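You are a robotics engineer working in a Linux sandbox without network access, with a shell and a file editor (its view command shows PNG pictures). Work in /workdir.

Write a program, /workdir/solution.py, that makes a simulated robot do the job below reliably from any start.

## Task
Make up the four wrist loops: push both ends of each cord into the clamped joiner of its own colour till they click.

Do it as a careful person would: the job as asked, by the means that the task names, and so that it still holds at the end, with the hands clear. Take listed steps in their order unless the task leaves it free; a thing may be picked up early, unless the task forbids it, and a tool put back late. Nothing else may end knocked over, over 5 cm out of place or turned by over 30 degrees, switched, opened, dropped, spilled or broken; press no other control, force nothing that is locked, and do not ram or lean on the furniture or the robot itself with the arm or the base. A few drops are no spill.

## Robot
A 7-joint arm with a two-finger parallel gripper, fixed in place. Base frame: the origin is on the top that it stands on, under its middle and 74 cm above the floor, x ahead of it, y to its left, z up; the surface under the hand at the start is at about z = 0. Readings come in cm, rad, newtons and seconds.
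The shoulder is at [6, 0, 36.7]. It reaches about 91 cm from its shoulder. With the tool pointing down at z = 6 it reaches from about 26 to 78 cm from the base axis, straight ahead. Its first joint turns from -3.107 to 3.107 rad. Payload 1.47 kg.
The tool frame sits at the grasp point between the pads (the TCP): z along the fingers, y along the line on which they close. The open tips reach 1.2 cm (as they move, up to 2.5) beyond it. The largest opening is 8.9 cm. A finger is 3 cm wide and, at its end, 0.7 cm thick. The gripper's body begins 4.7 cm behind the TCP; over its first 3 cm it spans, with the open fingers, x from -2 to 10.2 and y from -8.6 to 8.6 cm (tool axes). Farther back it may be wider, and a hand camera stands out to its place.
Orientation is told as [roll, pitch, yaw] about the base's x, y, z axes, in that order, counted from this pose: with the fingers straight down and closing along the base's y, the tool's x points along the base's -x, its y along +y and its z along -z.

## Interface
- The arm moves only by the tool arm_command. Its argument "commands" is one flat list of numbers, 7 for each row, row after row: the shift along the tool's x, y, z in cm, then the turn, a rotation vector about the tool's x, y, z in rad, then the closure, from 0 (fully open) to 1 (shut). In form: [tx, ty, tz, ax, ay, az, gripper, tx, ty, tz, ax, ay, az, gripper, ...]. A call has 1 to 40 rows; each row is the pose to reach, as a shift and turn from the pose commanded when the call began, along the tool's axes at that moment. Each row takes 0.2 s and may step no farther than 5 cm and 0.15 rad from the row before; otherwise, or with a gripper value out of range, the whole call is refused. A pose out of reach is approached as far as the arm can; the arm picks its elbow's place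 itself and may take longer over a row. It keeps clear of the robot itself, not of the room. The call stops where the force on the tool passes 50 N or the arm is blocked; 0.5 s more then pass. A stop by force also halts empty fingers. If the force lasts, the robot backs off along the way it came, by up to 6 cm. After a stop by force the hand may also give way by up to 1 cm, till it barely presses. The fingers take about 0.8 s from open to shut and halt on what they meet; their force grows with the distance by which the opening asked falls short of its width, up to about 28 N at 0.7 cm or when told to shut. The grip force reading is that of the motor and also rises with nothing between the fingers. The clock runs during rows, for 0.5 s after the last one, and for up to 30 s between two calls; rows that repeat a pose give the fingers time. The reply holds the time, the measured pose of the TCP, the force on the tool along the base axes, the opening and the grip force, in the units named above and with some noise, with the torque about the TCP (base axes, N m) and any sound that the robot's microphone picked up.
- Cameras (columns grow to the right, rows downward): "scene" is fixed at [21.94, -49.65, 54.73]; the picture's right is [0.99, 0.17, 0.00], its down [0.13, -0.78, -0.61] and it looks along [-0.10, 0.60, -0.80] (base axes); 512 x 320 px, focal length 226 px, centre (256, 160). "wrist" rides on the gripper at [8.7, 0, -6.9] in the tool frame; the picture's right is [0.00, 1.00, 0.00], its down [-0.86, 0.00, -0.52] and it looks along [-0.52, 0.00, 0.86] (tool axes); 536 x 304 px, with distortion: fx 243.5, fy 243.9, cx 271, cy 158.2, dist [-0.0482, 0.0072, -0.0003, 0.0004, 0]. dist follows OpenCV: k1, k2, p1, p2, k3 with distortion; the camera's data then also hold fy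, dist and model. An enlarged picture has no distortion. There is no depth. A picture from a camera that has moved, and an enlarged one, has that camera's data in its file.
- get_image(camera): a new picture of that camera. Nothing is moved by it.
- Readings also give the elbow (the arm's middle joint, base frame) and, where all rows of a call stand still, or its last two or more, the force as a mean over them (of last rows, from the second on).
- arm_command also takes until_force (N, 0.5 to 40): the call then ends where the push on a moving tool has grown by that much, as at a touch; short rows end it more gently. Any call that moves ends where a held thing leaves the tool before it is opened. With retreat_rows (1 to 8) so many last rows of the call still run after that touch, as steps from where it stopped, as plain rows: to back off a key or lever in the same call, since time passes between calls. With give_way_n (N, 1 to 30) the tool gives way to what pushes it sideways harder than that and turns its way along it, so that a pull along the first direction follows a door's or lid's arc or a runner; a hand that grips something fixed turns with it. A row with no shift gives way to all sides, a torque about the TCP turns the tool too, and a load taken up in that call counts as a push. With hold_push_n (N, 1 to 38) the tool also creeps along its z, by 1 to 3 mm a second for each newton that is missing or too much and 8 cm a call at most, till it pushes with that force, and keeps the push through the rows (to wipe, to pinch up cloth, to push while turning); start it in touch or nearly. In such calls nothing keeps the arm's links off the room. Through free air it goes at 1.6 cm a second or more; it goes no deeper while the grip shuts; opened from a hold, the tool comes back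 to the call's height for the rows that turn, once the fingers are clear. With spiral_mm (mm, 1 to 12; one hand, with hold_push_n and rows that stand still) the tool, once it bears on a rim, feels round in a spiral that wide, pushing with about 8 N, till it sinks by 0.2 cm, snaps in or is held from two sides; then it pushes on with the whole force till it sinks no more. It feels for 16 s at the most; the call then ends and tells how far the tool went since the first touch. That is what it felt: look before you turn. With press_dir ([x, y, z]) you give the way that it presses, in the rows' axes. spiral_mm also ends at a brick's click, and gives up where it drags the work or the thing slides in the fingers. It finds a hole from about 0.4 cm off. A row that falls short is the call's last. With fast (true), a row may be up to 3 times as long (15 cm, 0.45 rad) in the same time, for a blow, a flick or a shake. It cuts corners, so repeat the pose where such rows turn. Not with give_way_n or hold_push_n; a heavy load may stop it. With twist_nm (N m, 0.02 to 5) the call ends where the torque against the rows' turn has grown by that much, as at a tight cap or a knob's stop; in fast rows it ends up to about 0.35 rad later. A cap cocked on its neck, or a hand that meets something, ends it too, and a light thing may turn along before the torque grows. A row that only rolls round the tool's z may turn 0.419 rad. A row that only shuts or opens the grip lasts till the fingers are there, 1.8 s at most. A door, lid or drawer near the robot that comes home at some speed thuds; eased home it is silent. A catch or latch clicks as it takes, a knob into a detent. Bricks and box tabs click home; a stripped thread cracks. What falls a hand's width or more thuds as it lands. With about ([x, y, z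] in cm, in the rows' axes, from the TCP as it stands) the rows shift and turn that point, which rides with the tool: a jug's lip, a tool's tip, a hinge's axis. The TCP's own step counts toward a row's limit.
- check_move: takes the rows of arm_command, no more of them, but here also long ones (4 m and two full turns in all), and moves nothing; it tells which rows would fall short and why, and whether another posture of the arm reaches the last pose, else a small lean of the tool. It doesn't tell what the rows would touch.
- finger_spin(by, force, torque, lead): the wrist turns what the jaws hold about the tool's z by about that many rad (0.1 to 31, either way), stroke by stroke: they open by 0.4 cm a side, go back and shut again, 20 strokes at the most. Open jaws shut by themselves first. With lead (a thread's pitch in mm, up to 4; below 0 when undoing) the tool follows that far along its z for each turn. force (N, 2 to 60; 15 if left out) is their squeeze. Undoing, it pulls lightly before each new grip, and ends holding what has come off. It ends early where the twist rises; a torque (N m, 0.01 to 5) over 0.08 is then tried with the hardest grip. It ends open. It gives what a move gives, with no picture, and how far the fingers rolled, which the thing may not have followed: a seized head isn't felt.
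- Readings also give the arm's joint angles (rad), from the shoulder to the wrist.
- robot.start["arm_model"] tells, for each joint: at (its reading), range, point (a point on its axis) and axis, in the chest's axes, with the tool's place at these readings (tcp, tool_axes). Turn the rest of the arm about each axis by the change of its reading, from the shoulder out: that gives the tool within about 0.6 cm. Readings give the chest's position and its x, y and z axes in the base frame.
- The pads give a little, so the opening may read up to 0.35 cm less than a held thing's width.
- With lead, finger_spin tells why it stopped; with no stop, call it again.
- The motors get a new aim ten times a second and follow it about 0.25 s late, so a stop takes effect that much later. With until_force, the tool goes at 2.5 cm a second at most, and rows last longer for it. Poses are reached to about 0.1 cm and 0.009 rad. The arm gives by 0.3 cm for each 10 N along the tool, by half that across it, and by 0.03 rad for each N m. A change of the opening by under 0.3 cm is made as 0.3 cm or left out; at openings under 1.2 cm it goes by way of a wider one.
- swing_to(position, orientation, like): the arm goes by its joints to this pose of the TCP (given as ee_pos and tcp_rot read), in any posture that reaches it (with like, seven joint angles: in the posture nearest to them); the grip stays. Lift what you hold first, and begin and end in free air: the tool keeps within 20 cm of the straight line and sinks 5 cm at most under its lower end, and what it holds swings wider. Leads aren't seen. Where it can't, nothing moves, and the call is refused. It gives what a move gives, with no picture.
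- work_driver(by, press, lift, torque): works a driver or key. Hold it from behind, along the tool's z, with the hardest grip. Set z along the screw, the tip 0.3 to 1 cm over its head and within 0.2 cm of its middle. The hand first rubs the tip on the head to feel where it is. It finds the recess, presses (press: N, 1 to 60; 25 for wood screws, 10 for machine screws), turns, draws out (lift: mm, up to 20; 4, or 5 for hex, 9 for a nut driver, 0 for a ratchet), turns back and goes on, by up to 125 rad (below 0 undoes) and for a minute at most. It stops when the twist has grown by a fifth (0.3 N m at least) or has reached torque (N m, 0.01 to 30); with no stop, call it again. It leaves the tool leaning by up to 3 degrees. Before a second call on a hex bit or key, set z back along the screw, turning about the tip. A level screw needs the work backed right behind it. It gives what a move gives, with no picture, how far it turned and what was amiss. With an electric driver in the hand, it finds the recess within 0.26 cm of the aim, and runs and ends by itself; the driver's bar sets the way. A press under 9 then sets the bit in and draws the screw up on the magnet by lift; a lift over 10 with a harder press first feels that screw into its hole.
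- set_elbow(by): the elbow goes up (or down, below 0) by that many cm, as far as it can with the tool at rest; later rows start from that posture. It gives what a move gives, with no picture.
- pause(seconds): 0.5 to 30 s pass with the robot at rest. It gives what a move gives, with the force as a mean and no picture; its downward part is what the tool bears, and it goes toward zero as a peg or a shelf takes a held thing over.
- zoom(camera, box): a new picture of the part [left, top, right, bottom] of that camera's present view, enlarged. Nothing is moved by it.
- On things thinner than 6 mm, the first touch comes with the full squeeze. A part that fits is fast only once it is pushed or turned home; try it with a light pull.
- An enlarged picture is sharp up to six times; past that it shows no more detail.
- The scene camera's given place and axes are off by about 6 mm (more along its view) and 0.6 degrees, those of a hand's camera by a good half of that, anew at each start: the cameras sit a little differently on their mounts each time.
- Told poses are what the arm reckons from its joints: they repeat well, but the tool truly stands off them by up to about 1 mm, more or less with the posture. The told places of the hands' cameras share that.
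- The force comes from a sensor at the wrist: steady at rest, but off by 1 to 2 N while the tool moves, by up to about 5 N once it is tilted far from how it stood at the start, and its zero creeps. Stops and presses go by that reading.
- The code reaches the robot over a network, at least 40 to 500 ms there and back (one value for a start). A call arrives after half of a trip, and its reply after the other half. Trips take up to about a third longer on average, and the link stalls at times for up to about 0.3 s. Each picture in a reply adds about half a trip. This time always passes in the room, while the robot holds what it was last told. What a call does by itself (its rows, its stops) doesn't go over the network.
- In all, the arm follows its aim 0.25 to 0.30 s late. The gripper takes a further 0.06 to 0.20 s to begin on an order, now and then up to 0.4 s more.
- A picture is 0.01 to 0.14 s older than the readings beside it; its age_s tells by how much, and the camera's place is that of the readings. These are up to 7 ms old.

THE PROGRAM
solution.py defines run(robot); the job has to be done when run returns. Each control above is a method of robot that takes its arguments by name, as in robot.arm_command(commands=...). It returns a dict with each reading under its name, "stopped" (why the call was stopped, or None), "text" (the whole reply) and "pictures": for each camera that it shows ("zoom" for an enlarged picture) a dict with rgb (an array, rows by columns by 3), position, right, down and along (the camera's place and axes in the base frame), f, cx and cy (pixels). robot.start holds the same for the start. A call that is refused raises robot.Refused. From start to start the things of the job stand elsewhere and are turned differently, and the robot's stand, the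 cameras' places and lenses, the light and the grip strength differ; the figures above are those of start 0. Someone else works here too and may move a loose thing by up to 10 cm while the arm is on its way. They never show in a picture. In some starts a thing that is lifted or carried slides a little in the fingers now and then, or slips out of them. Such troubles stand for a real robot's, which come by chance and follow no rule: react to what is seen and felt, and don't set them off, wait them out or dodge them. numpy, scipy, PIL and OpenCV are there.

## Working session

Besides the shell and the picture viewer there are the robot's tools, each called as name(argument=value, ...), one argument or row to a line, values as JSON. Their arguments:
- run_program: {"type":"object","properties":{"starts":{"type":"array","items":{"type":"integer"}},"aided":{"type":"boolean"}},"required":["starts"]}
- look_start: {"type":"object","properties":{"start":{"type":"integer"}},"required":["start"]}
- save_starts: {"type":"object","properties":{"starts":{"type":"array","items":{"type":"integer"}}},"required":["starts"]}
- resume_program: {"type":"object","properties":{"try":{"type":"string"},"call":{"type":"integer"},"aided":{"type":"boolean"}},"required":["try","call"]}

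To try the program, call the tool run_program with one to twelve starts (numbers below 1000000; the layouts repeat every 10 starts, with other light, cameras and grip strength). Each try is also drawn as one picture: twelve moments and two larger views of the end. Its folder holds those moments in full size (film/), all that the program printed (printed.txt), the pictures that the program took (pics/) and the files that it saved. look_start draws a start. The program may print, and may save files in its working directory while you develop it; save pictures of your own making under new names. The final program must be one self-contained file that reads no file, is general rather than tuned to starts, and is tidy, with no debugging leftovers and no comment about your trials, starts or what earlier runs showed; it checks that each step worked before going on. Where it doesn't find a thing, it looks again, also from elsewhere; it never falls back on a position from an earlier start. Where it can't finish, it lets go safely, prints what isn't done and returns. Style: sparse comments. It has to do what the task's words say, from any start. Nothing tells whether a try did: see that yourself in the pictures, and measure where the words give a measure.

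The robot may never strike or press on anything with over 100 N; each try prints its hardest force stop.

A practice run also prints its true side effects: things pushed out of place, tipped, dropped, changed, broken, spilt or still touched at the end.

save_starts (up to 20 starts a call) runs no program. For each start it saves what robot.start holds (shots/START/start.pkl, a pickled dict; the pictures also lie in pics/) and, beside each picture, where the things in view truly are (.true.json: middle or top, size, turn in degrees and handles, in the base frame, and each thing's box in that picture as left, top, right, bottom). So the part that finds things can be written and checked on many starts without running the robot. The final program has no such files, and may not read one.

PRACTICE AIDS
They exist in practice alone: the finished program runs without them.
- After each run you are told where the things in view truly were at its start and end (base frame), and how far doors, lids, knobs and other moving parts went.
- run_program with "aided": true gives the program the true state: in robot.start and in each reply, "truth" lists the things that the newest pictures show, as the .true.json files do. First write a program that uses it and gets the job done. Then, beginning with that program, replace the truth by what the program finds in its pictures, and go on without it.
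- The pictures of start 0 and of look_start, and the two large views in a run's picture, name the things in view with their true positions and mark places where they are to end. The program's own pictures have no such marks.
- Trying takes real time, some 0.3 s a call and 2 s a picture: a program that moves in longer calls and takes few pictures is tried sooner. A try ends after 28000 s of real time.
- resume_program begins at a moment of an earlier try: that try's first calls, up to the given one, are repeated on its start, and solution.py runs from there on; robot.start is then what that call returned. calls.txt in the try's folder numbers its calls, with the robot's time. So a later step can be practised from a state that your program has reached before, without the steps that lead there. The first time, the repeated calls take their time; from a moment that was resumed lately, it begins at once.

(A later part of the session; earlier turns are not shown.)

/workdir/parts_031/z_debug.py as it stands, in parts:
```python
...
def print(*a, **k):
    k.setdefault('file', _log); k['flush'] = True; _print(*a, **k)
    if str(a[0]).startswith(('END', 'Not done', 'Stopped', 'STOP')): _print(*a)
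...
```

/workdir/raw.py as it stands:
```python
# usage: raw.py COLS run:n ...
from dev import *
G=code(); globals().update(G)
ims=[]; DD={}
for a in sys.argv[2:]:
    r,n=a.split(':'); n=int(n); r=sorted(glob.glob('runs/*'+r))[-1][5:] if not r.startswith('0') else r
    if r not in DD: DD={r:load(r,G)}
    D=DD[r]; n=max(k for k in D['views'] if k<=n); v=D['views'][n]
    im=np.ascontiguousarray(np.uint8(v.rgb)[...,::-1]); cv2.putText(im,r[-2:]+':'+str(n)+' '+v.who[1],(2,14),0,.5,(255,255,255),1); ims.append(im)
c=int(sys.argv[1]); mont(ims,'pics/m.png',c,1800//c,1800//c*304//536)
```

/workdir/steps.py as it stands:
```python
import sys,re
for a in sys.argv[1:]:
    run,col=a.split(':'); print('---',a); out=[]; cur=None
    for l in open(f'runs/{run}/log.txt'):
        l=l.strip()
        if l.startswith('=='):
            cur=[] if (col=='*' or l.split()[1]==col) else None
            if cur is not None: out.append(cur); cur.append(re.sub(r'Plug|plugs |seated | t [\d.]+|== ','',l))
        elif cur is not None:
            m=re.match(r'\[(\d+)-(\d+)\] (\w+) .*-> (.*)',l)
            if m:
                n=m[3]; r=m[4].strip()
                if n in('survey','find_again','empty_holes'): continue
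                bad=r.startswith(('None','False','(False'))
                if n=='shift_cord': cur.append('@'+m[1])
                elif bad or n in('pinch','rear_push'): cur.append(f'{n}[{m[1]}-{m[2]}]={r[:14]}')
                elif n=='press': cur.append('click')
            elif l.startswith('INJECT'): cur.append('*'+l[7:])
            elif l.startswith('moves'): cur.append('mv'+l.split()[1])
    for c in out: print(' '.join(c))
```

run_program(
  starts=[81,83,104,114,86,87,88,91,93,96,97,98],
  aided=true,
)

```text
start 81: the program ran to its end; ended at 705 s after 442 calls; force stops 0; side effects: none; picture: runs/032_start81/film.png
truly, at the start (base frame, cm): red loop cord middle [49.5, -30.7, 0.3]; red cord end middle [47.8, -20.9, 0.5], turned -3.0 degrees; red cord end middle [52.2, -21.2, 0.5], turned -3.0 degrees; black loop cord middle [10.0, -29.9, 0.3]; green loop cord middle [70.8, -35.4, 0.3]; green cord end middle [67.8, -25.9, 0.5], turned 5.0 degrees; green cord end middle [72.2, -25.5, 0.5], turned 5.0 degrees; blue loop cord middle [18.6, -15.2, 0.3]; wrist loop card middle [46.5, 8.2, 9.0], turned -8.0 degrees
truly, at the end (base frame, cm): red loop cord middle [27.9, -17.5, 1.6]; red cord end middle [27.6, -8.0, 2.9], turned -6.0 degrees; red cord end middle [30.2, -8.1, 3.0], turned -6.0 degrees; black loop cord middle [35.6, -18.4, 1.6]; black cord end middle [35.1, -8.7, 2.9], turned -6.0 degrees; black cord end middle [37.7, -9.0, 2.9], turned -6.0 degrees; green loop cord middle [42.6, -19.1, 1.6]; green cord end middle [42.7, -9.5, 2.9], turned -6.0 degrees; green cord end middle [45.3, -9.8, 3.0], turned -6.0 degrees; blue loop cord middle [50.9, -20.0, 1.6]; blue cord end middle [50.2, -10.4, 3.0], turned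 -6.0 degrees; blue cord end middle [52.9, -10.6, 2.9], turned -6.0 degrees; wrist loop card middle [46.5, 8.2, 9.0], turned -8.0 degrees
END t 704.9 calls 442 pics 52 real 1156 failures {'red': 2, 'black': 2, 'green': 2, 'blue': 3}

start 83: the program ran to its end; ended at 654 s after 488 calls; force stops 0; side effects: none; picture: runs/032_start83/film.png
truly, at the start (base frame, cm): red loop cord middle [48.1, -36.2, 0.3]; red cord end middle [47.7, -26.3, 0.5], turned -11.0 degrees; red cord end middle [52.0, -27.1, 0.5], turned -11.0 degrees; black loop cord middle [8.9, -32.7, 0.2]; black cord end middle [6.7, -23.0, 0.5], turned 0.0 degrees; black cord end middle [11.1, -23.0, 0.5], turned 0.0 degrees; green loop cord middle [74.6, -26.0, 0.3]; green cord end middle [71.6, -16.5, 0.5], turned 5.0 degrees; green cord end middle [76.0, -16.2, 0.5], turned 5.0 degrees; blue loop cord middle [29.6, -33.4, 0.3]; blue cord end middle [23.5, -25.6, 0.5], turned 25.0 degrees; blue cord end middle [27.5, -23.7, 0.5], turned 25.0 degrees
truly, at the end (base frame, cm): red loop cord middle [30.3, -19.8, 1.4]; red cord end middle [30.2, -10.3, 2.9], turned -11.0 degrees; red cord end middle [32.7, -10.7, 2.9], turned -11.0 degrees; black loop cord middle [37.0, -21.3, 1.6]; black cord end middle [37.6, -11.7, 3.0], turned -12.0 degrees; black cord end middle [40.2, -12.1, 2.9], turned -11.0 degrees; green loop cord middle [44.3, -22.7, 1.6]; green cord end middle [45.1, -13.1, 3.0], turned -11.0 degrees; green cord end middle [47.7, -13.6, 3.0], turned -11.0 degrees; blue loop cord middle [52.3, -24.4, 1.6]; blue cord end middle [52.5, -14.7, 3.0], turned -12.0 degrees; blue cord end middle [55.1, -15.1, 2.9], turned -11.0 degrees; wrist loop card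 middle [42.3, 7.7, 9.0], turned -10.0 degrees
END t 653.7 calls 488 pics 58 real 1206 failures {'red': 2, 'black': 2, 'green': 2, 'blue': 4}

start 104: the program ran to its end; ended at 682 s after 486 calls; force stops 0; side effects: none; picture: runs/032_start104/film.png
truly, at the start (base frame, cm): red loop cord middle [35.1, -21.7, 0.2]; red cord end middle [25.9, -25.6, 0.5], turned 100.0 degrees; red cord end middle [25.2, -21.3, 0.5], turned 100.0 degrees; black loop cord middle [15.3, -73.3, 0.3]; black cord end middle [5.4, -72.4, 0.5], turned 72.0 degrees; black cord end middle [6.8, -68.2, 0.5], turned 72.0 degrees; green loop cord middle [26.4, -8.3, 0.3]; green cord end middle [16.5, -8.0, 0.5], turned 75.0 degrees; green cord end middle [17.6, -3.7, 0.5], turned 75.0 degrees; blue loop cord middle [17.2, -52.6, 0.3]; blue cord end middle [10.6, -60.0, 0.5], turned 125.0 degrees; blue cord end middle [8.0, -56.5, 0.5], turned 125.0 degrees; wrist loop card middle [-11.7, -43.5, 9.0], turned 92.0 degrees
truly, at the end (base frame, cm): red loop cord middle [18.6, -47.1, 1.6]; red cord end middle [9.2, -48.7, 2.9], turned 92.0 degrees; red cord end middle [9.0, -46.1, 3.0], turned 92.0 degrees; black loop cord middle [18.3, -39.0, 1.6]; black cord end middle [8.9, -41.1, 3.0], turned 92.0 degrees; black cord end middle [8.7, -38.5, 2.9], turned 93.0 degrees; green loop cord middle [18.0, -32.0, 1.6]; green cord end middle [8.5, -33.5, 2.9], turned 92.0 degrees; green cord end middle [8.3, -30.9, 2.9], turned 92.0 degrees; blue loop cord middle [17.6, -24.3, 1.6]; blue cord end middle [8.1, -25.9, 3.0], turned 92.0 degrees; blue cord end middle [8.0, -23.3, 2.9], turned 93.0 degrees; wrist loop card middle [-11.7, -43.5, 9.0], turned 92.0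 degrees
END t 681.9 calls 486 pics 56 real 1177 failures {'red': 3, 'black': 2, 'green': 3, 'blue': 3}

start 114: the program ran to its end; ended at 850 s after 628 calls; force stops 0; side effects: none; picture: runs/032_start114/film.png
truly, at the start (base frame, cm): red loop cord middle [35.1, -21.7, 0.2]; red cord end middle [25.9, -25.6, 0.5], turned 100.0 degrees; red cord end middle [25.2, -21.3, 0.5], turned 100.0 degrees; black loop cord middle [15.3, -73.3, 0.3]; black cord end middle [5.4, -72.4, 0.5], turned 72.0 degrees; black cord end middle [6.8, -68.2, 0.5], turned 72.0 degrees; green loop cord middle [26.4, -8.3, 0.3]; green cord end middle [16.5, -8.0, 0.5], turned 75.0 degrees; green cord end middle [17.6, -3.7, 0.5], turned 75.0 degrees; blue loop cord middle [17.2, -52.6, 0.3]; blue cord end middle [10.6, -60.0, 0.5], turned 125.0 degrees; blue cord end middle [8.0, -56.5, 0.5], turned 125.0 degrees
truly, at the end (base frame, cm): red loop cord middle [18.6, -47.1, 1.6]; red cord end middle [9.2, -48.7, 2.9], turned 92.0 degrees; red cord end middle [9.0, -46.1, 2.9], turned 92.0 degrees; black loop cord middle [17.0, -37.4, 2.0]; black cord end middle [8.8, -41.1, 2.9], turned 91.0 degrees; black cord end middle [8.7, -38.5, 2.9], turned 93.0 degrees; green loop cord middle [18.0, -32.0, 1.6]; green cord end middle [8.4, -33.5, 2.9], turned 92.0 degrees; green cord end middle [8.3, -30.9, 2.9], turned 92.0 degrees; blue loop cord middle [17.6, -24.5, 1.6]; blue cord end middle [8.2, -25.9, 3.0], turned 92.0 degrees; blue cord end middle [8.1, -23.3, 2.9], turned 93.0 degrees; wrist loop card middle [-11.7, -43.5, 9.0], turned 92.0 degrees
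END t 850.1 calls 628 pics 76 real 1410 failures {'red': 4, 'black': 4, 'green': 4, 'blue': 3}

start 86: the program ran to its end; ended at 715 s after 439 calls; force stops 0; side effects: none; picture: runs/032_start86/film.png
truly, at the start (base frame, cm): red loop cord middle [61.2, -2.1, 0.3]; red cord end middle [56.9, 6.8, 0.5], turned 12.0 degrees; red cord end middle [61.2, 7.8, 0.5], turned 12.0 degrees; black loop cord middle [8.9, -27.3, 0.3]; black cord end middle [4.2, -18.6, 0.5], turned 15.0 degrees; black cord end middle [8.5, -17.4, 0.5], turned 15.0 degrees; green loop cord middle [70.8, -7.3, 0.3]; green cord end middle [64.0, -0.1, 0.5], turned 30.0 degrees; blue loop cord middle [18.4, -24.8, 0.3]; blue cord end middle [24.2, -16.7, 0.5], turned -23.0 degrees
truly, at the end (base frame, cm): red loop cord middle [27.0, -11.0, 1.6]; red cord end middle [26.7, -1.4, 2.9], turned 9.0 degrees; black loop cord middle [34.6, -9.8, 1.6]; black cord end middle [31.6, -0.6, 2.9], turned 9.0 degrees; black cord end middle [34.2, -0.2, 2.9], turned 9.0 degrees; green loop cord middle [41.6, -8.8, 1.6]; green cord end middle [39.1, 0.5, 2.9], turned 9.0 degrees; green cord end middle [41.7, 0.9, 2.9], turned 9.0 degrees; blue loop cord middle [49.7, -7.6, 1.6]; blue cord end middle [46.7, 1.6, 3.0], turned 9.0 degrees; blue cord end middle [49.2, 2.0, 2.9], turned 9.0 degrees; wrist loop card middle [38.4, 19.6, 9.0], turned 0.0 degrees
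END t 715.2 calls 439 pics 54 real 1220 failures {'red': 2, 'black': 3, 'green': 2, 'blue': 2}

start 87: the program ran to its end; ended at 888 s after 597 calls; force stops 0; side effects: none; picture: runs/032_start87/film.png
truly, at the start (base frame, cm): red loop cord middle [65.3, -29.4, 0.2]; red cord end middle [58.7, -21.9, 0.5], turned 28.0 degrees; red cord end middle [62.6, -19.8, 0.5], turned 28.0 degrees; black loop cord middle [17.9, -16.7, 0.3]; black cord end middle [14.3, -7.5, 0.5], turned 9.0 degrees; black cord end middle [18.6, -6.8, 0.5], turned 9.0 degrees; green loop cord middle [78.4, -12.3, 0.3]; blue loop cord middle [21.2, -8.6, 0.4]; blue cord end middle [15.6, -1.1, 0.5], turned 33.0 degrees; blue cord end middle [19.3, 1.4, 0.5], turned 33.0 degrees
truly, at the end (base frame, cm): red loop cord middle [32.2, -13.0, 1.6]; red cord end middle [30.2, -3.6, 2.9], turned 3.0 degrees; red cord end middle [32.8, -3.5, 2.9], turned 3.0 degrees; black loop cord middle [39.7, -12.6, 1.6]; black cord end middle [37.8, -3.1, 2.9], turned 3.0 degrees; black cord end middle [40.4, -3.0, 2.9], turned 3.0 degrees; green loop cord middle [46.9, -12.2, 1.6]; green cord end middle [45.4, -2.7, 2.9], turned 3.0 degrees; green cord end middle [48.0, -2.6, 3.0], turned 3.0 degrees; blue loop cord middle [55.7, -11.6, 2.4]; blue cord end middle [55.6, -2.1, 2.9], turned 175.0 degrees; blue cord end middle [53.0, -2.2, 2.9], turned 143.0 degrees; wrist loop card middle [42.2, 16.2, 9.0], turned 1.0 degrees
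END t 887.6 calls 597 pics 67 real 1507 failures {'red': 2, 'black': 3, 'green': 2, 'blue': 6}

start 88: the program ran to its end; ended at 806 s after 467 calls; force stops 0; side effects: none; picture: runs/032_start88/film.png
truly, at the start (base frame, cm): red loop cord middle [57.7, -4.1, 0.3]; red cord end middle [60.7, 5.4, 0.5], turned -31.0 degrees; red cord end middle [64.5, 3.2, 0.5], turned -31.0 degrees; black loop cord middle [7.6, -23.9, 0.3]; black cord end middle [8.9, -14.0, 0.5], turned -20.0 degrees; black cord end middle [13.0, -15.5, 0.5], turned -20.0 degrees; green loop cord middle [72.5, -19.7, 0.3]; blue loop cord middle [19.9, -30.0, 0.2]; blue cord end middle [21.6, -20.2, 0.5], turned -22.0 degrees; blue cord end middle [25.7, -21.9, 0.5], turned -22.0 degrees
truly, at the end (base frame, cm): red loop cord middle [27.8, -11.1, 1.6]; red cord end middle [28.7, -1.5, 3.0], turned 2.0 degrees; black loop cord middle [35.5, -10.8, 1.6]; black cord end middle [33.7, -1.3, 3.0], turned 2.0 degrees; black cord end middle [36.3, -1.2, 2.9], turned 2.0 degrees; green loop cord middle [42.6, -10.7, 1.6]; green cord end middle [41.3, -1.2, 2.9], turned 1.0 degrees; green cord end middle [43.9, -1.1, 3.0], turned 2.0 degrees; blue loop cord middle [50.9, -10.4, 1.6]; blue cord end middle [48.9, -0.9, 2.9], turned 2.0 degrees; blue cord end middle [51.5, -0.8, 3.0], turned 2.0 degrees; wrist loop card middle [37.6, 16.4, 9.0], turned 6.0 degrees
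END t 806.2 calls 467 pics 56 real 1301 failures {'red': 4, 'black': 3, 'green': 2, 'blue': 2}

start 91: the program ran to its end; ended at 618 s after 429 calls; force stops 0; side effects: none; picture: runs/032_start91/film.png
truly, at the start (base frame, cm): red loop cord middle [49.5, -30.7, 0.3]; red cord end middle [47.8, -20.9, 0.5], turned -3.0 degrees; red cord end middle [52.2, -21.2, 0.5], turned -3.0 degrees; black loop cord middle [10.0, -29.9, 0.3]; black cord end middle [5.9, -20.8, 0.5], turned 12.0 degrees; black cord end middle [10.2, -19.9, 0.5], turned 12.0 degrees; green loop cord middle [70.8, -35.4, 0.3]; green cord end middle [67.8, -25.9, 0.5], turned 5.0 degrees; green cord end middle [72.2, -25.5, 0.5], turned 5.0 degrees; blue loop cord middle [18.6, -15.2, 0.3]; blue cord end middle [20.2, -5.4, 0.5], turned 3.0 degrees
truly, at the end (base frame, cm): red loop cord middle [27.8, -17.5, 1.6]; red cord end middle [27.6, -7.9, 2.9], turned -6.0 degrees; red cord end middle [30.2, -8.2, 3.0], turned -6.0 degrees; black loop cord middle [35.7, -18.4, 1.6]; black cord end middle [35.1, -8.7, 3.0], turned -6.0 degrees; black cord end middle [37.7, -8.9, 2.9], turned -6.0 degrees; green loop cord middle [42.7, -19.1, 1.6]; green cord end middle [42.7, -9.5, 3.0], turned -6.0 degrees; green cord end middle [45.3, -9.8, 2.9], turned -6.0 degrees; blue loop cord middle [50.8, -19.9, 1.6]; blue cord end middle [50.3, -10.3, 3.0], turned -6.0 degrees; blue cord end middle [52.8, -10.6, 3.0], turned -6.0 degrees; wrist loop card middle [46.5, 8.2, 9.0], turned -8.0 degrees
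END t 617.8 calls 429 pics 48 real 1110 failures {'red': 2, 'black': 2, 'green': 2, 'blue': 3}

start 93: the program ran to its end; ended at 660 s after 452 calls; force stops 0; side effects: none; picture: runs/032_start93/film.png
truly, at the start (base frame, cm): red loop cord middle [48.1, -36.2, 0.3]; red cord end middle [47.7, -26.3, 0.5], turned -11.0 degrees; red cord end middle [52.0, -27.1, 0.5], turned -11.0 degrees; black loop cord middle [8.9, -32.7, 0.2]; black cord end middle [6.7, -23.0, 0.5], turned 0.0 degrees; black cord end middle [11.1, -23.0, 0.5], turned 0.0 degrees; green loop cord middle [74.6, -26.0, 0.3]; green cord end middle [71.6, -16.5, 0.5], turned 5.0 degrees; green cord end middle [76.0, -16.2, 0.5], turned 5.0 degrees; blue loop cord middle [29.6, -33.4, 0.3]; wrist loop card middle [42.3, 7.7, 9.0], turned -10.0 degrees
truly, at the end (base frame, cm): red loop cord middle [30.0, -19.9, 1.6]; red cord end middle [30.2, -10.2, 2.9], turned -11.0 degrees; red cord end middle [32.7, -10.8, 2.9], turned -11.0 degrees; black loop cord middle [37.3, -21.4, 1.6]; black cord end middle [37.6, -11.8, 2.9], turned -11.0 degrees; black cord end middle [40.2, -12.1, 2.9], turned -11.0 degrees; green loop cord middle [44.2, -22.7, 1.6]; green cord end middle [45.1, -13.1, 2.9], turned -11.0 degrees; green cord end middle [47.7, -13.6, 2.9], turned -11.0 degrees; blue loop cord middle [52.3, -24.3, 1.6]; blue cord end middle [52.6, -14.7, 2.9], turned -11.0 degrees; blue cord end middle [55.1, -15.1, 3.0], turned -11.0 degrees; wrist loop card middle [42.3, 7.7, 9.0], turned -10.0 degrees
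END t 660.0 calls 452 pics 51 real 1167 failures {'red': 2, 'black': 2, 'green': 2, 'blue': 3}

start 96: the program ran to its end; ended at 758 s after 512 calls; force stops 0; side effects: none; picture: runs/032_start96/film.png
truly, at the start (base frame, cm): red loop cord middle [61.2, -2.1, 0.3]; red cord end middle [56.9, 6.9, 0.5], turned 12.0 degrees; red cord end middle [61.2, 7.8, 0.5], turned 12.0 degrees; black loop cord middle [8.9, -27.3, 0.3]; black cord end middle [4.2, -18.6, 0.5], turned 15.0 degrees; black cord end middle [8.5, -17.4, 0.5], turned 15.0 degrees; green loop cord middle [70.8, -7.2, 0.3]; green cord end middle [64.0, 0.0, 0.5], turned 30.0 degrees; green cord end middle [67.6, 2.2, 0.5], turned 32.0 degrees; blue loop cord middle [18.4, -24.8, 0.3]
truly, at the end (base frame, cm): red loop cord middle [26.8, -11.0, 1.6]; red cord end middle [26.7, -1.3, 2.9], turned 9.0 degrees; black loop cord middle [34.7, -9.8, 1.6]; black cord end middle [31.6, -0.6, 2.9], turned 9.0 degrees; black cord end middle [34.2, -0.2, 2.9], turned 9.0 degrees; green loop cord middle [41.7, -8.7, 1.6]; green cord end middle [39.1, 0.5, 2.9], turned 9.0 degrees; green cord end middle [41.7, 1.0, 3.0], turned 9.0 degrees; blue loop cord middle [49.6, -7.5, 1.6]; blue cord end middle [46.6, 1.7, 3.0], turned 9.0 degrees; blue cord end middle [49.2, 2.0, 2.9], turned 9.0 degrees; wrist loop card middle [38.4, 19.6, 9.0], turned 0.0 degrees
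END t 758.4 calls 512 pics 64 real 1266 failures {'red': 2, 'black': 4, 'green': 2, 'blue': 2}

start 97: the program ran to its end; ended at 1035 s after 591 calls; force stops 0; side effects: none; picture: runs/032_start97/film.png
truly, at the start (base frame, cm): red loop cord middle [65.3, -29.3, 0.2]; red cord end middle [58.7, -21.9, 0.5], turned 28.0 degrees; red cord end middle [62.6, -19.8, 0.5], turned 28.0 degrees; black loop cord middle [17.9, -16.7, 0.3]; black cord end middle [14.3, -7.5, 0.5], turned 9.0 degrees; black cord end middle [18.6, -6.8, 0.5], turned 9.0 degrees; green loop cord middle [78.4, -12.3, 0.3]; green cord end middle [74.0, -3.4, 0.5], turned 14.0 degrees; green cord end middle [78.3, -2.4, 0.5], turned 14.0 degrees; blue loop cord middle [21.2, -8.6, 0.4]; blue cord end middle [15.6, -1.0, 0.5], turned 33.0 degrees
truly, at the end (base frame, cm): red loop cord middle [32.3, -12.9, 1.6]; red cord end middle [30.2, -3.5, 2.9], turned 3.0 degrees; red cord end middle [32.8, -3.3, 2.9], turned 3.0 degrees; black loop cord middle [37.7, -12.2, 1.6]; black cord end middle [37.8, -3.2, 2.9], turned -177.0 degrees; black cord end middle [40.4, -3.0, 2.9], turned -177.0 degrees; green loop cord middle [47.0, -12.1, 1.6]; green cord end middle [45.4, -2.6, 2.9], turned 3.0 degrees; green cord end middle [48.0, -2.5, 3.0], turned 3.0 degrees; blue loop cord middle [53.0, -11.4, 1.6]; blue cord end middle [53.0, -2.2, 3.0], turned 3.0 degrees; blue cord end middle [55.6, -2.1, 2.9], turned 4.0 degrees; wrist loop card middle [42.2, 16.2, 9.0], turned 1.0 degrees
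END t 1034.4 calls 591 pics 64 real 1643 failures {'red': 2, 'black': 5, 'green': 2, 'blue': 5}

start 98: the program ran to its end; ended at 678 s after 456 calls; force stops 0; side effects: none; picture: runs/032_start98/film.png
truly, at the start (base frame, cm): red loop cord middle [57.7, -4.1, 0.3]; red cord end middle [60.7, 5.4, 0.5], turned -31.0 degrees; red cord end middle [64.5, 3.2, 0.5], turned -31.0 degrees; black loop cord middle [7.6, -23.9, 0.3]; green loop cord middle [72.5, -19.7, 0.3]; blue loop cord middle [19.9, -30.0, 0.2]; wrist loop card middle [37.6, 16.4, 9.0], turned 6.0 degrees
truly, at the end (base frame, cm): red loop cord middle [27.9, -11.0, 1.6]; red cord end middle [28.7, -1.4, 2.9], turned 2.0 degrees; black loop cord middle [35.5, -10.8, 1.6]; black cord end middle [33.7, -1.3, 3.0], turned 2.0 degrees; black cord end middle [36.3, -1.2, 3.0], turned 2.0 degrees; green loop cord middle [42.6, -10.6, 1.6]; green cord end middle [41.3, -1.0, 3.0], turned 1.0 degrees; green cord end middle [43.9, -1.0, 2.9], turned 2.0 degrees; blue loop cord middle [50.9, -10.4, 1.6]; blue cord end middle [48.9, -1.0, 3.0], turned 2.0 degrees; blue cord end middle [51.5, -0.8, 3.0], turned 2.0 degrees; wrist loop card middle [37.6, 16.4, 9.0], turned 6.0 degrees
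END t 678.4 calls 456 pics 53 real 1189 failures {'red': 3, 'black': 3, 'green': 2, 'blue': 2}
```

```bash
cd /workdir && python3 steps.py 032_start83:blue 032_start104:red "032_start114:*" 032_start87:blue 032_start87:black 032_start88:red 032_start96:black 032_start97:blue 032_start97:black | cut -c1-170; python3 plan2.py 4 032_start87:blue 032_start97:blue 032_start97:black
```

```text
--- 032_start83:blue
blue [] ((21.89 -26.53 125) (27.34 -23.63 117)) pts 155 mv53 pinch[140-148]=True @135
blue [] ((20.79 -23.90 123)) pts 152 mv58 pinch[184-191]=True @180
blue [] ((21.85 -23.15 127) (41.46 -23.45 49)) pts 168
blue [1] ((36.08 -26.04 161)) pts 149
--- 032_start104:red
red [] ((24.63 -18.54 178) (24.18 -24.82 185)) pts 102 mv52 pinch[164-171]=True @157
red [] ((18.54 -29.50 195) (20.13 -17.09 152)) pts 156
red [-1] ((20.71 -34.23 111)) pts 98
--- 032_start114:*
blue [] ((8.01 -56.47 216)) pts 154 mv84 pinch[60-70]=True @52
blue [] ((15.86 -44.45 214) (18.30 -49.09 219)) pts 157
blue [1] ((19.87 -38.49 247)) pts 134
red [] () pts 93 mv10 pinch[170-171]=False @166
red [] ((25.14 -15.35 156) (24.31 -24.40 182)) pts 113 mv83 pinch[183-191]=True @175
red [] ((20.48 -31.63 198) (24.32 -15.40 135)) pts 150
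red [-1] ((22.98 -31.74 99)) pts 80
green [] ((16.39 -7.96 164) (17.56 -3.70 166)) pts 168 mv26 pinch[299-309]=True @293
green [] ((20.48 -12.30 129)) pts 207 mv83 pinch[343-350]=True @339
green [] ((14.04 -35.17 187) (20.03 -18.55 127)) pts 169
green [-1] ((21.64 -17.95 115)) pts 159
black [] () pts 178 mv32 pinch[457-458]=False @450
black [] ((6.80 -68.03 162) (5.61 -72.23 162)) pts 135
black [1] ((8.51 -24.57 174)) pts 113 mv40 pinch[552-559]=True @545
black [1] ((24.32 -55.25 280)) pts 166
--- 032_start87:blue
blue [] ((18.67 -9.92 98) (15.52 -1.19 124)) pts 146 mv16 pinch[133-143]=True @125
blue [] ((26.07 -11.92 173)) pts 149 mv88 pinch[183-193]=True @178
blue [] ((43.87 -9.10 56) (38.20 -6.37 84)) pts 135
blue [] ((49.53 -11.20 126) (55.81 -9.44 91)) pts 135
blue [1] ((46.76 -8.25 147)) pts 142
blue [1] ((49.01 -6.86 143)) pts 151
--- 032_start87:black
black [] ((27.82 -9.44 59) (14.25 -7.50 98)) pts 194 mv29 pinch[386-393]=True @381
black [] ((20.35 -8.98 124) (37.34 -9.18 64)) pts 114
black [1] ((23.47 -13.01 138)) pts 182
--- 032_start88:red
red [] ((64.30 3.11 58)) pts 179 mv46 pinch[56-67]=False @53
red [] ((60.48 5.41 58) (64.29 3.20 58)) pts 163 mv34 pinch[76-83]=True @72
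red [] ((49.33 -6.77 78) (54.01 -7.54 75)) pts 148
red [-1] ((41.73 -10.66 28)) pts 139
--- 032_start96:black
black [] ((8.61 -17.54 105) (4.25 -18.73 105)) pts 154 mv67 pinch[234-243]=True @230
black [] ((32.99 -11.49 72)) pts 150
black [1] () pts 133 mv52 pinch[337-347]=True @332
black [1] ((23.66 -22.22 203)) pts 167
--- 032_start97:blue
blue [] ((18.84 -9.87 98) (19.25 1.14 124)) pts 141 mv34 pinch[137-147]=True @129
blue [] ((28.69 -6.99 98) (19.01 -10.48 130)) pts 131 grip_plug[171-173]=None
blue [] ((18.99 -10.52 131) (29.97 -14.84 90)) pts 105 mv12 pinch[182-192]=True @176
blue [] ((39.24 -5.91 88) (19.69 -13.33 161)) pts 153
blue [1] ((37.94 -12.16 160)) pts 128
--- 032_start97:black
black [] ((14.44 -7.77 98) (20.00 -6.95 96)) pts 131 mv7 pinch[296-306]=True @290
black [] () pts 141 mv42 pinch[354-364]=True @349
black [] ((23.59 -24.36 333) (24.04 -22.16 356)) pts 138 mv30 pinch[385-395]=True @379
black [] ((40.26 -20.78 350) (39.63 -17.70 22)) pts 140
black [-1] ((43.95 -6.43 34)) pts 152
```

View /workdir/pics/m.png

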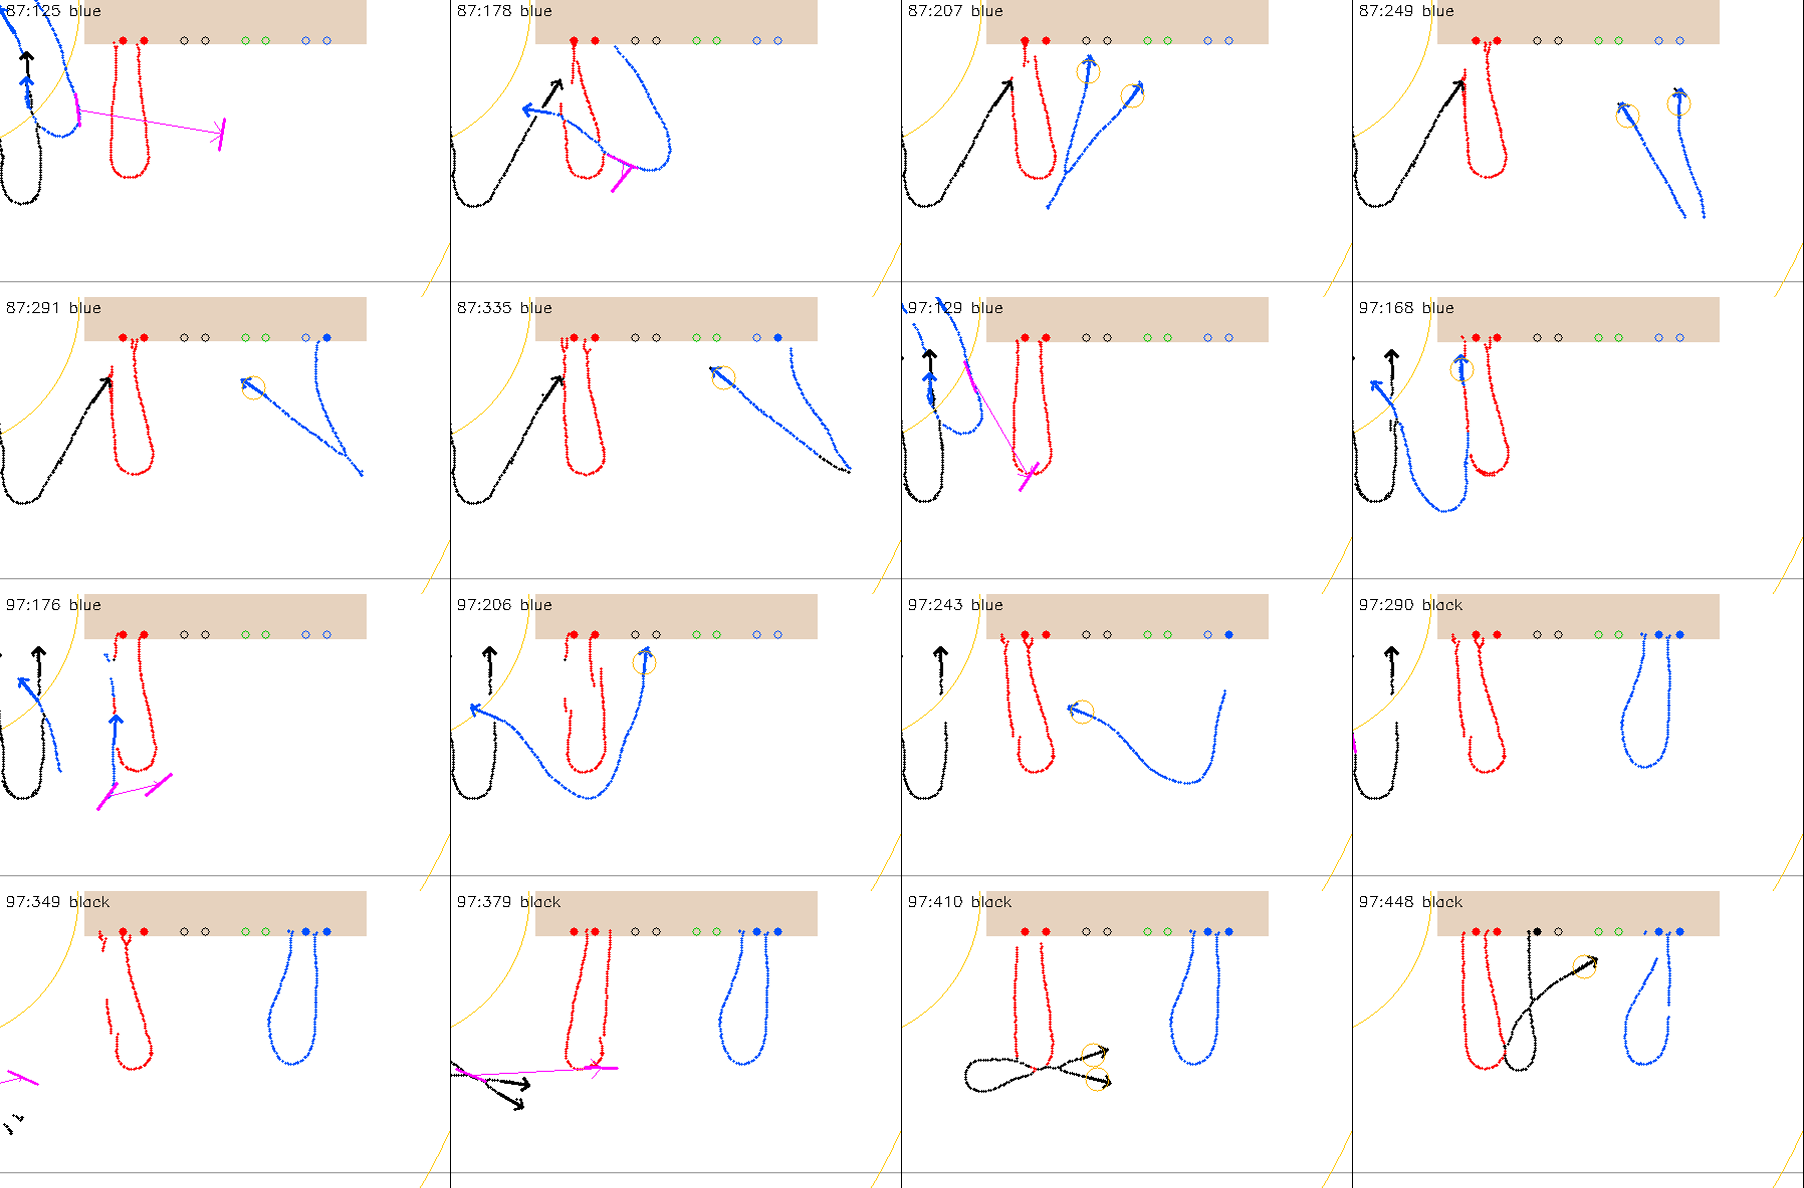

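View /workdir/runs/032_start87/film.png

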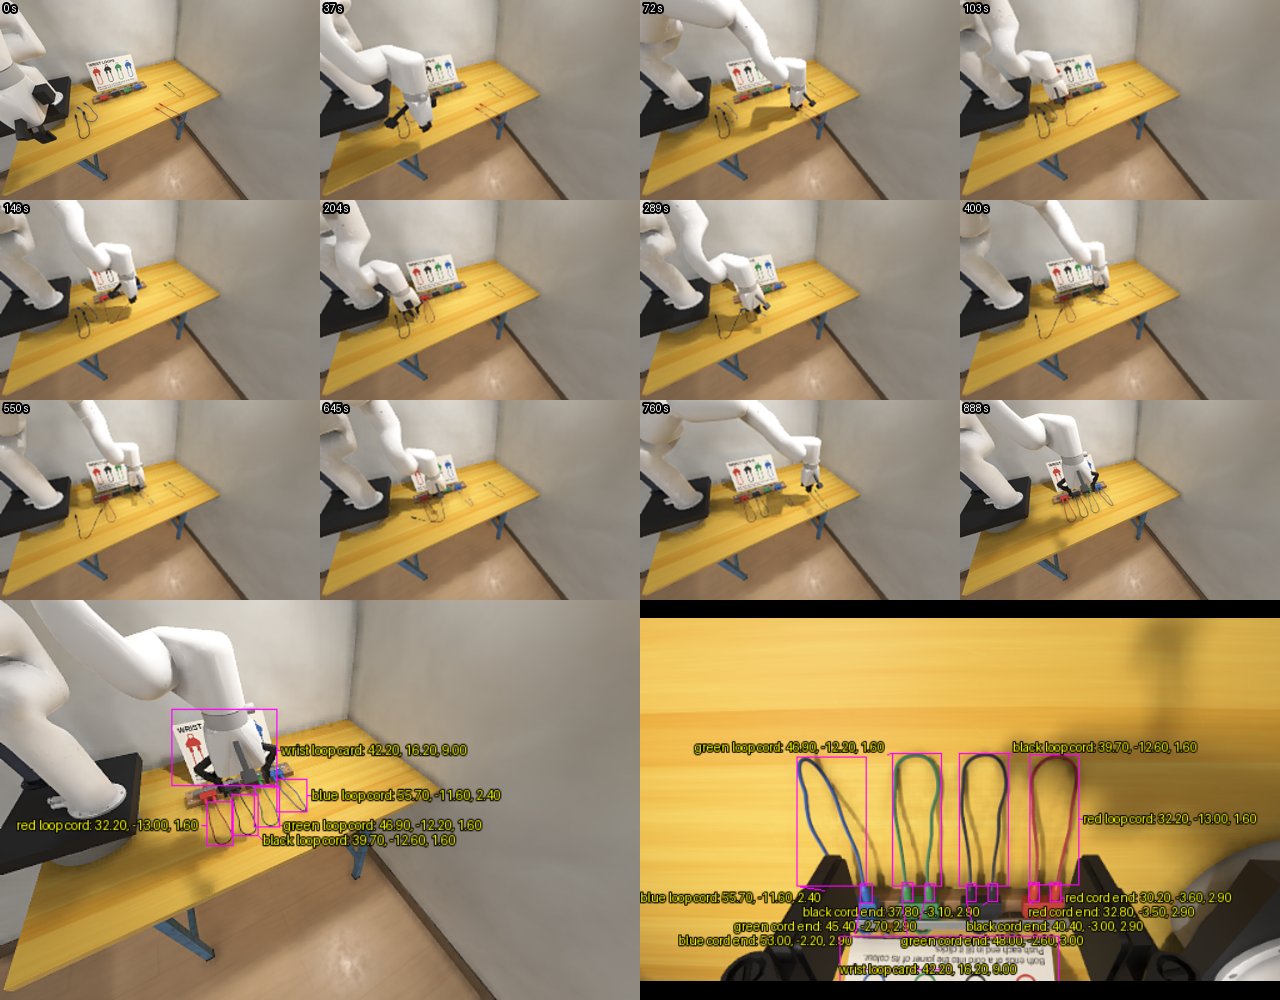

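```bash
cd /workdir && python3 - <<'E'
import re
L=open('runs/032_start87/log.txt').read()
L=re.sub(r'\[\[.*?\]\]','',L,flags=re.S)
for l in L.split('\n'):
    m=re.match(r'\[(\d+)-',l)
    if m and 207<=int(m[1])<=380: print(l[:150])
E
awk '$1>=222 && $1<=245' runs/032_start87/trace.txt | sed 's/ q .*\] e \[[^]]*\]//' | cut -c1-170; python3 raw.py 3 032_start87:226 032_start87:306 032_start114:52 032_start114:166 032_start114:545 032_start114:450 032_start96:320 032_start96:332 032_start114:339
```

```text
[210-220] grip_plug (blue Plug(43.87 -9.10 56)) -> [-1.16  0.    2.21] 
[220-223] carry (blue 1 [-1.16  0.    2.21]) -> True 
[223-224] check_grip ([-1.16  0.    2.21]) -> ([-2.91  0.04  2.21] 0.000) 
[224-227] line_up ([55.48 -1.47  2.98] [-2.91  0.04  2.21] ) -> [55.43 -1.47  2.98] 
[227-238] press ([55.43 -1.47  2.98] [-2.91  0.04  2.21] ) -> (False 0.134) 
[245-249] find_again (blue [ 55.95 -10.47   7.02]) -> None 
[252-261] grip_plug (blue Plug(55.81 -9.44 91)) -> [-1.09  0.    2.21] 
[261-263] carry (blue 1 [-1.09  0.    2.21]) -> True 
[263-264] check_grip ([-1.09  0.    2.21]) -> ([-2.84  0.08  2.21] 0.000) 
[264-267] line_up ([55.48 -1.47  2.98] [-2.84  0.08  2.21] ) -> [55.48 -1.47  2.98] 
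[267-285] press ([55.48 -1.47  2.98] [-2.84  0.08  2.21] ) -> (True 1.408) 
[288-291] find_again (blue [55.81 -9.44  0.5 ]) -> None 
[295-305] grip_plug (blue Plug(46.76 -8.25 147)) -> [-1.01 -0.    2.21] 
[305-308] carry (blue -1 [-1.01 -0.    2.21]) -> True 
[308-309] check_grip ([-1.01 -0.    2.21]) -> ([-2.76  0.09  2.21] 0.000) 
[309-314] line_up ([52.88 -1.61  2.98] [-2.76  0.09  2.21] ) -> [52.88 -1.61  2.98] 
[314-324] press ([52.88 -1.61  2.98] [-2.76  0.09  2.21] ) -> (False 0.188) 
[331-335] find_again (blue [ 53.39 -10.6    6.98]) -> None 
[339-348] grip_plug (blue Plug(49.01 -6.86 143)) -> [-0.98 -0.    2.22] 
[348-351] carry (blue -1 [-0.98 -0.    2.22]) -> True 
[351-352] check_grip ([-0.98 -0.    2.22]) -> ([-2.73  0.07  2.22] 0.000) 
[352-358] line_up ([52.88 -1.61  2.98] [-2.73  0.07  2.22] ) -> [52.86 -1.61  2.98] 
[358-375] press ([52.86 -1.61  2.98] [-2.73  0.07  2.22] ) -> (True 1.258) 
222 331.4 glide<carry<g [51.68, -10.48, 9.55] [0.0, 0.0, 1.389] F [-0.1, -0.1, 0.2] w 1.03 28.3  
223 335.7 glide<carry<g [55.91, -9.47, 5.15] [-0.002, 0.0, 1.625] F [-0.1, 0.0, 0.1] w 1.03 27.6  
224 zoom close_up<check_grip<g 3.71 times; it has an f, cx and cy of its own 
225 338.3 straight<line_up<g [55.76, -6.15, 5.16] [-0.002, 0.0, 1.625] F [0.1, -0.3, 0.3] w 1.03 28.4  
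226 zoom close_up<line_up<g 5.85 times; it has an f, cx and cy of its own 
227 340.3 straight<line_up<g [55.66, -4.58, 5.19] [-0.002, 0.0, 1.625] F [-0.1, -0.3, 0.1] w 1.03 27.7  
228 341.7 straight<press<g [55.66, -4.59, 5.19] [-0.002, 0.0, 1.625] F [-0.06, -0.28, 0.09] w 1.03 27.9  
229 343.0 straight<press<g [55.62, -4.46, 5.17] [-0.002, 0.0, 1.625] F [-0.04, -0.26, 0.16] w 1.03 28.0  
230 344.4 straight<press<g [55.59, -4.22, 5.15] [-0.002, 0.0, 1.633] F [0.0, -0.35, 0.12] w 1.03 27.3  
231 345.7 straight<press<g [55.59, -4.23, 5.21] [-0.002, 0.002, 1.623] F [0.25, -2.33, -0.61] w 1.03 28.3  
232 347.1 straight<press<g [55.6, -4.23, 5.21] [0.007, 0.002, 1.621] F [-0.68, -4.6, 0.22] w 1.03 28.1  
233 348.4 straight<press<g [55.61, -4.23, 5.21] [0.002, 0.002, 1.625] F [0.25, -6.3, -0.51] w 1.03 27.5  
234 349.7 straight<press<g [55.6, -4.23, 5.21] [-0.002, 0.003, 1.626] F [0.53, -8.72, -0.44] w 1.03 28.0  
235 351.1 straight<press<g [55.59, -4.23, 5.22] [-0.002, 0.005, 1.623] F [0.71, -10.95, -0.59] w 1.03 27.3  
236 352.4 straight<press<g [55.59, -4.23, 5.22] [-0.004, 0.007, 1.621] F [0.48, -12.54, 1.01] w 1.03 28.1  
237 353.7 straight<press<g [55.6, -4.24, 5.2] [0.002, 0.0, 1.623] F [1.29, -15.57, -1.6] w 1.03 28.0  
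238 354.9 straight<press<g [55.61, -4.23, 5.2] [0.002, 0.0, 1.623] F [0.3, -0.8, 0.1] w 1.03 27.8  
239 358.2 straight<fit_end<work_on [55.99, -10.45, 5.22] [0.002, 0.0, 1.621] F [0.1, -0.1, 0.3] w 1.03 27.6  
240 359.9 straight<set_down<fit_end [55.92, -10.44, 2.85] [0.002, 0.0, 1.623] F [-0.2, 0.1, 0.3] w 1.03 27.7  
241 361.1 open_to<set_down<fit_end [55.9, -10.44, 2.85] [0.003, 0.0, 1.623] F [0.01, -0.07, 0.29] w 2.21 0.0  
242 362.7 rise<set_down<fit_end [55.95, -10.48, 7.04] [0.002, 0.0, 1.623] F [0.1, -0.2, 0.4] w 2.21 0.0  
243 364.0 open_to<shed<set_down [55.96, -10.48, 7.03] [0.002, 0.0, 1.623] F [-0.02, -0.14, 0.13] w 4.99 0.1  
244 365.4 straight<shed<set_down [55.95, -10.48, 7.02] [0.002, 0.0, 1.623] F [-0.06, -0.15, 0.12] w 4.99 0.0  
245 366.7 open_to<shed<set_down [55.95, -10.48, 7.02] [0.002, 0.0, 1.623] F [-0.06, -0.15, 0.13] w 1.6 0.2  
```

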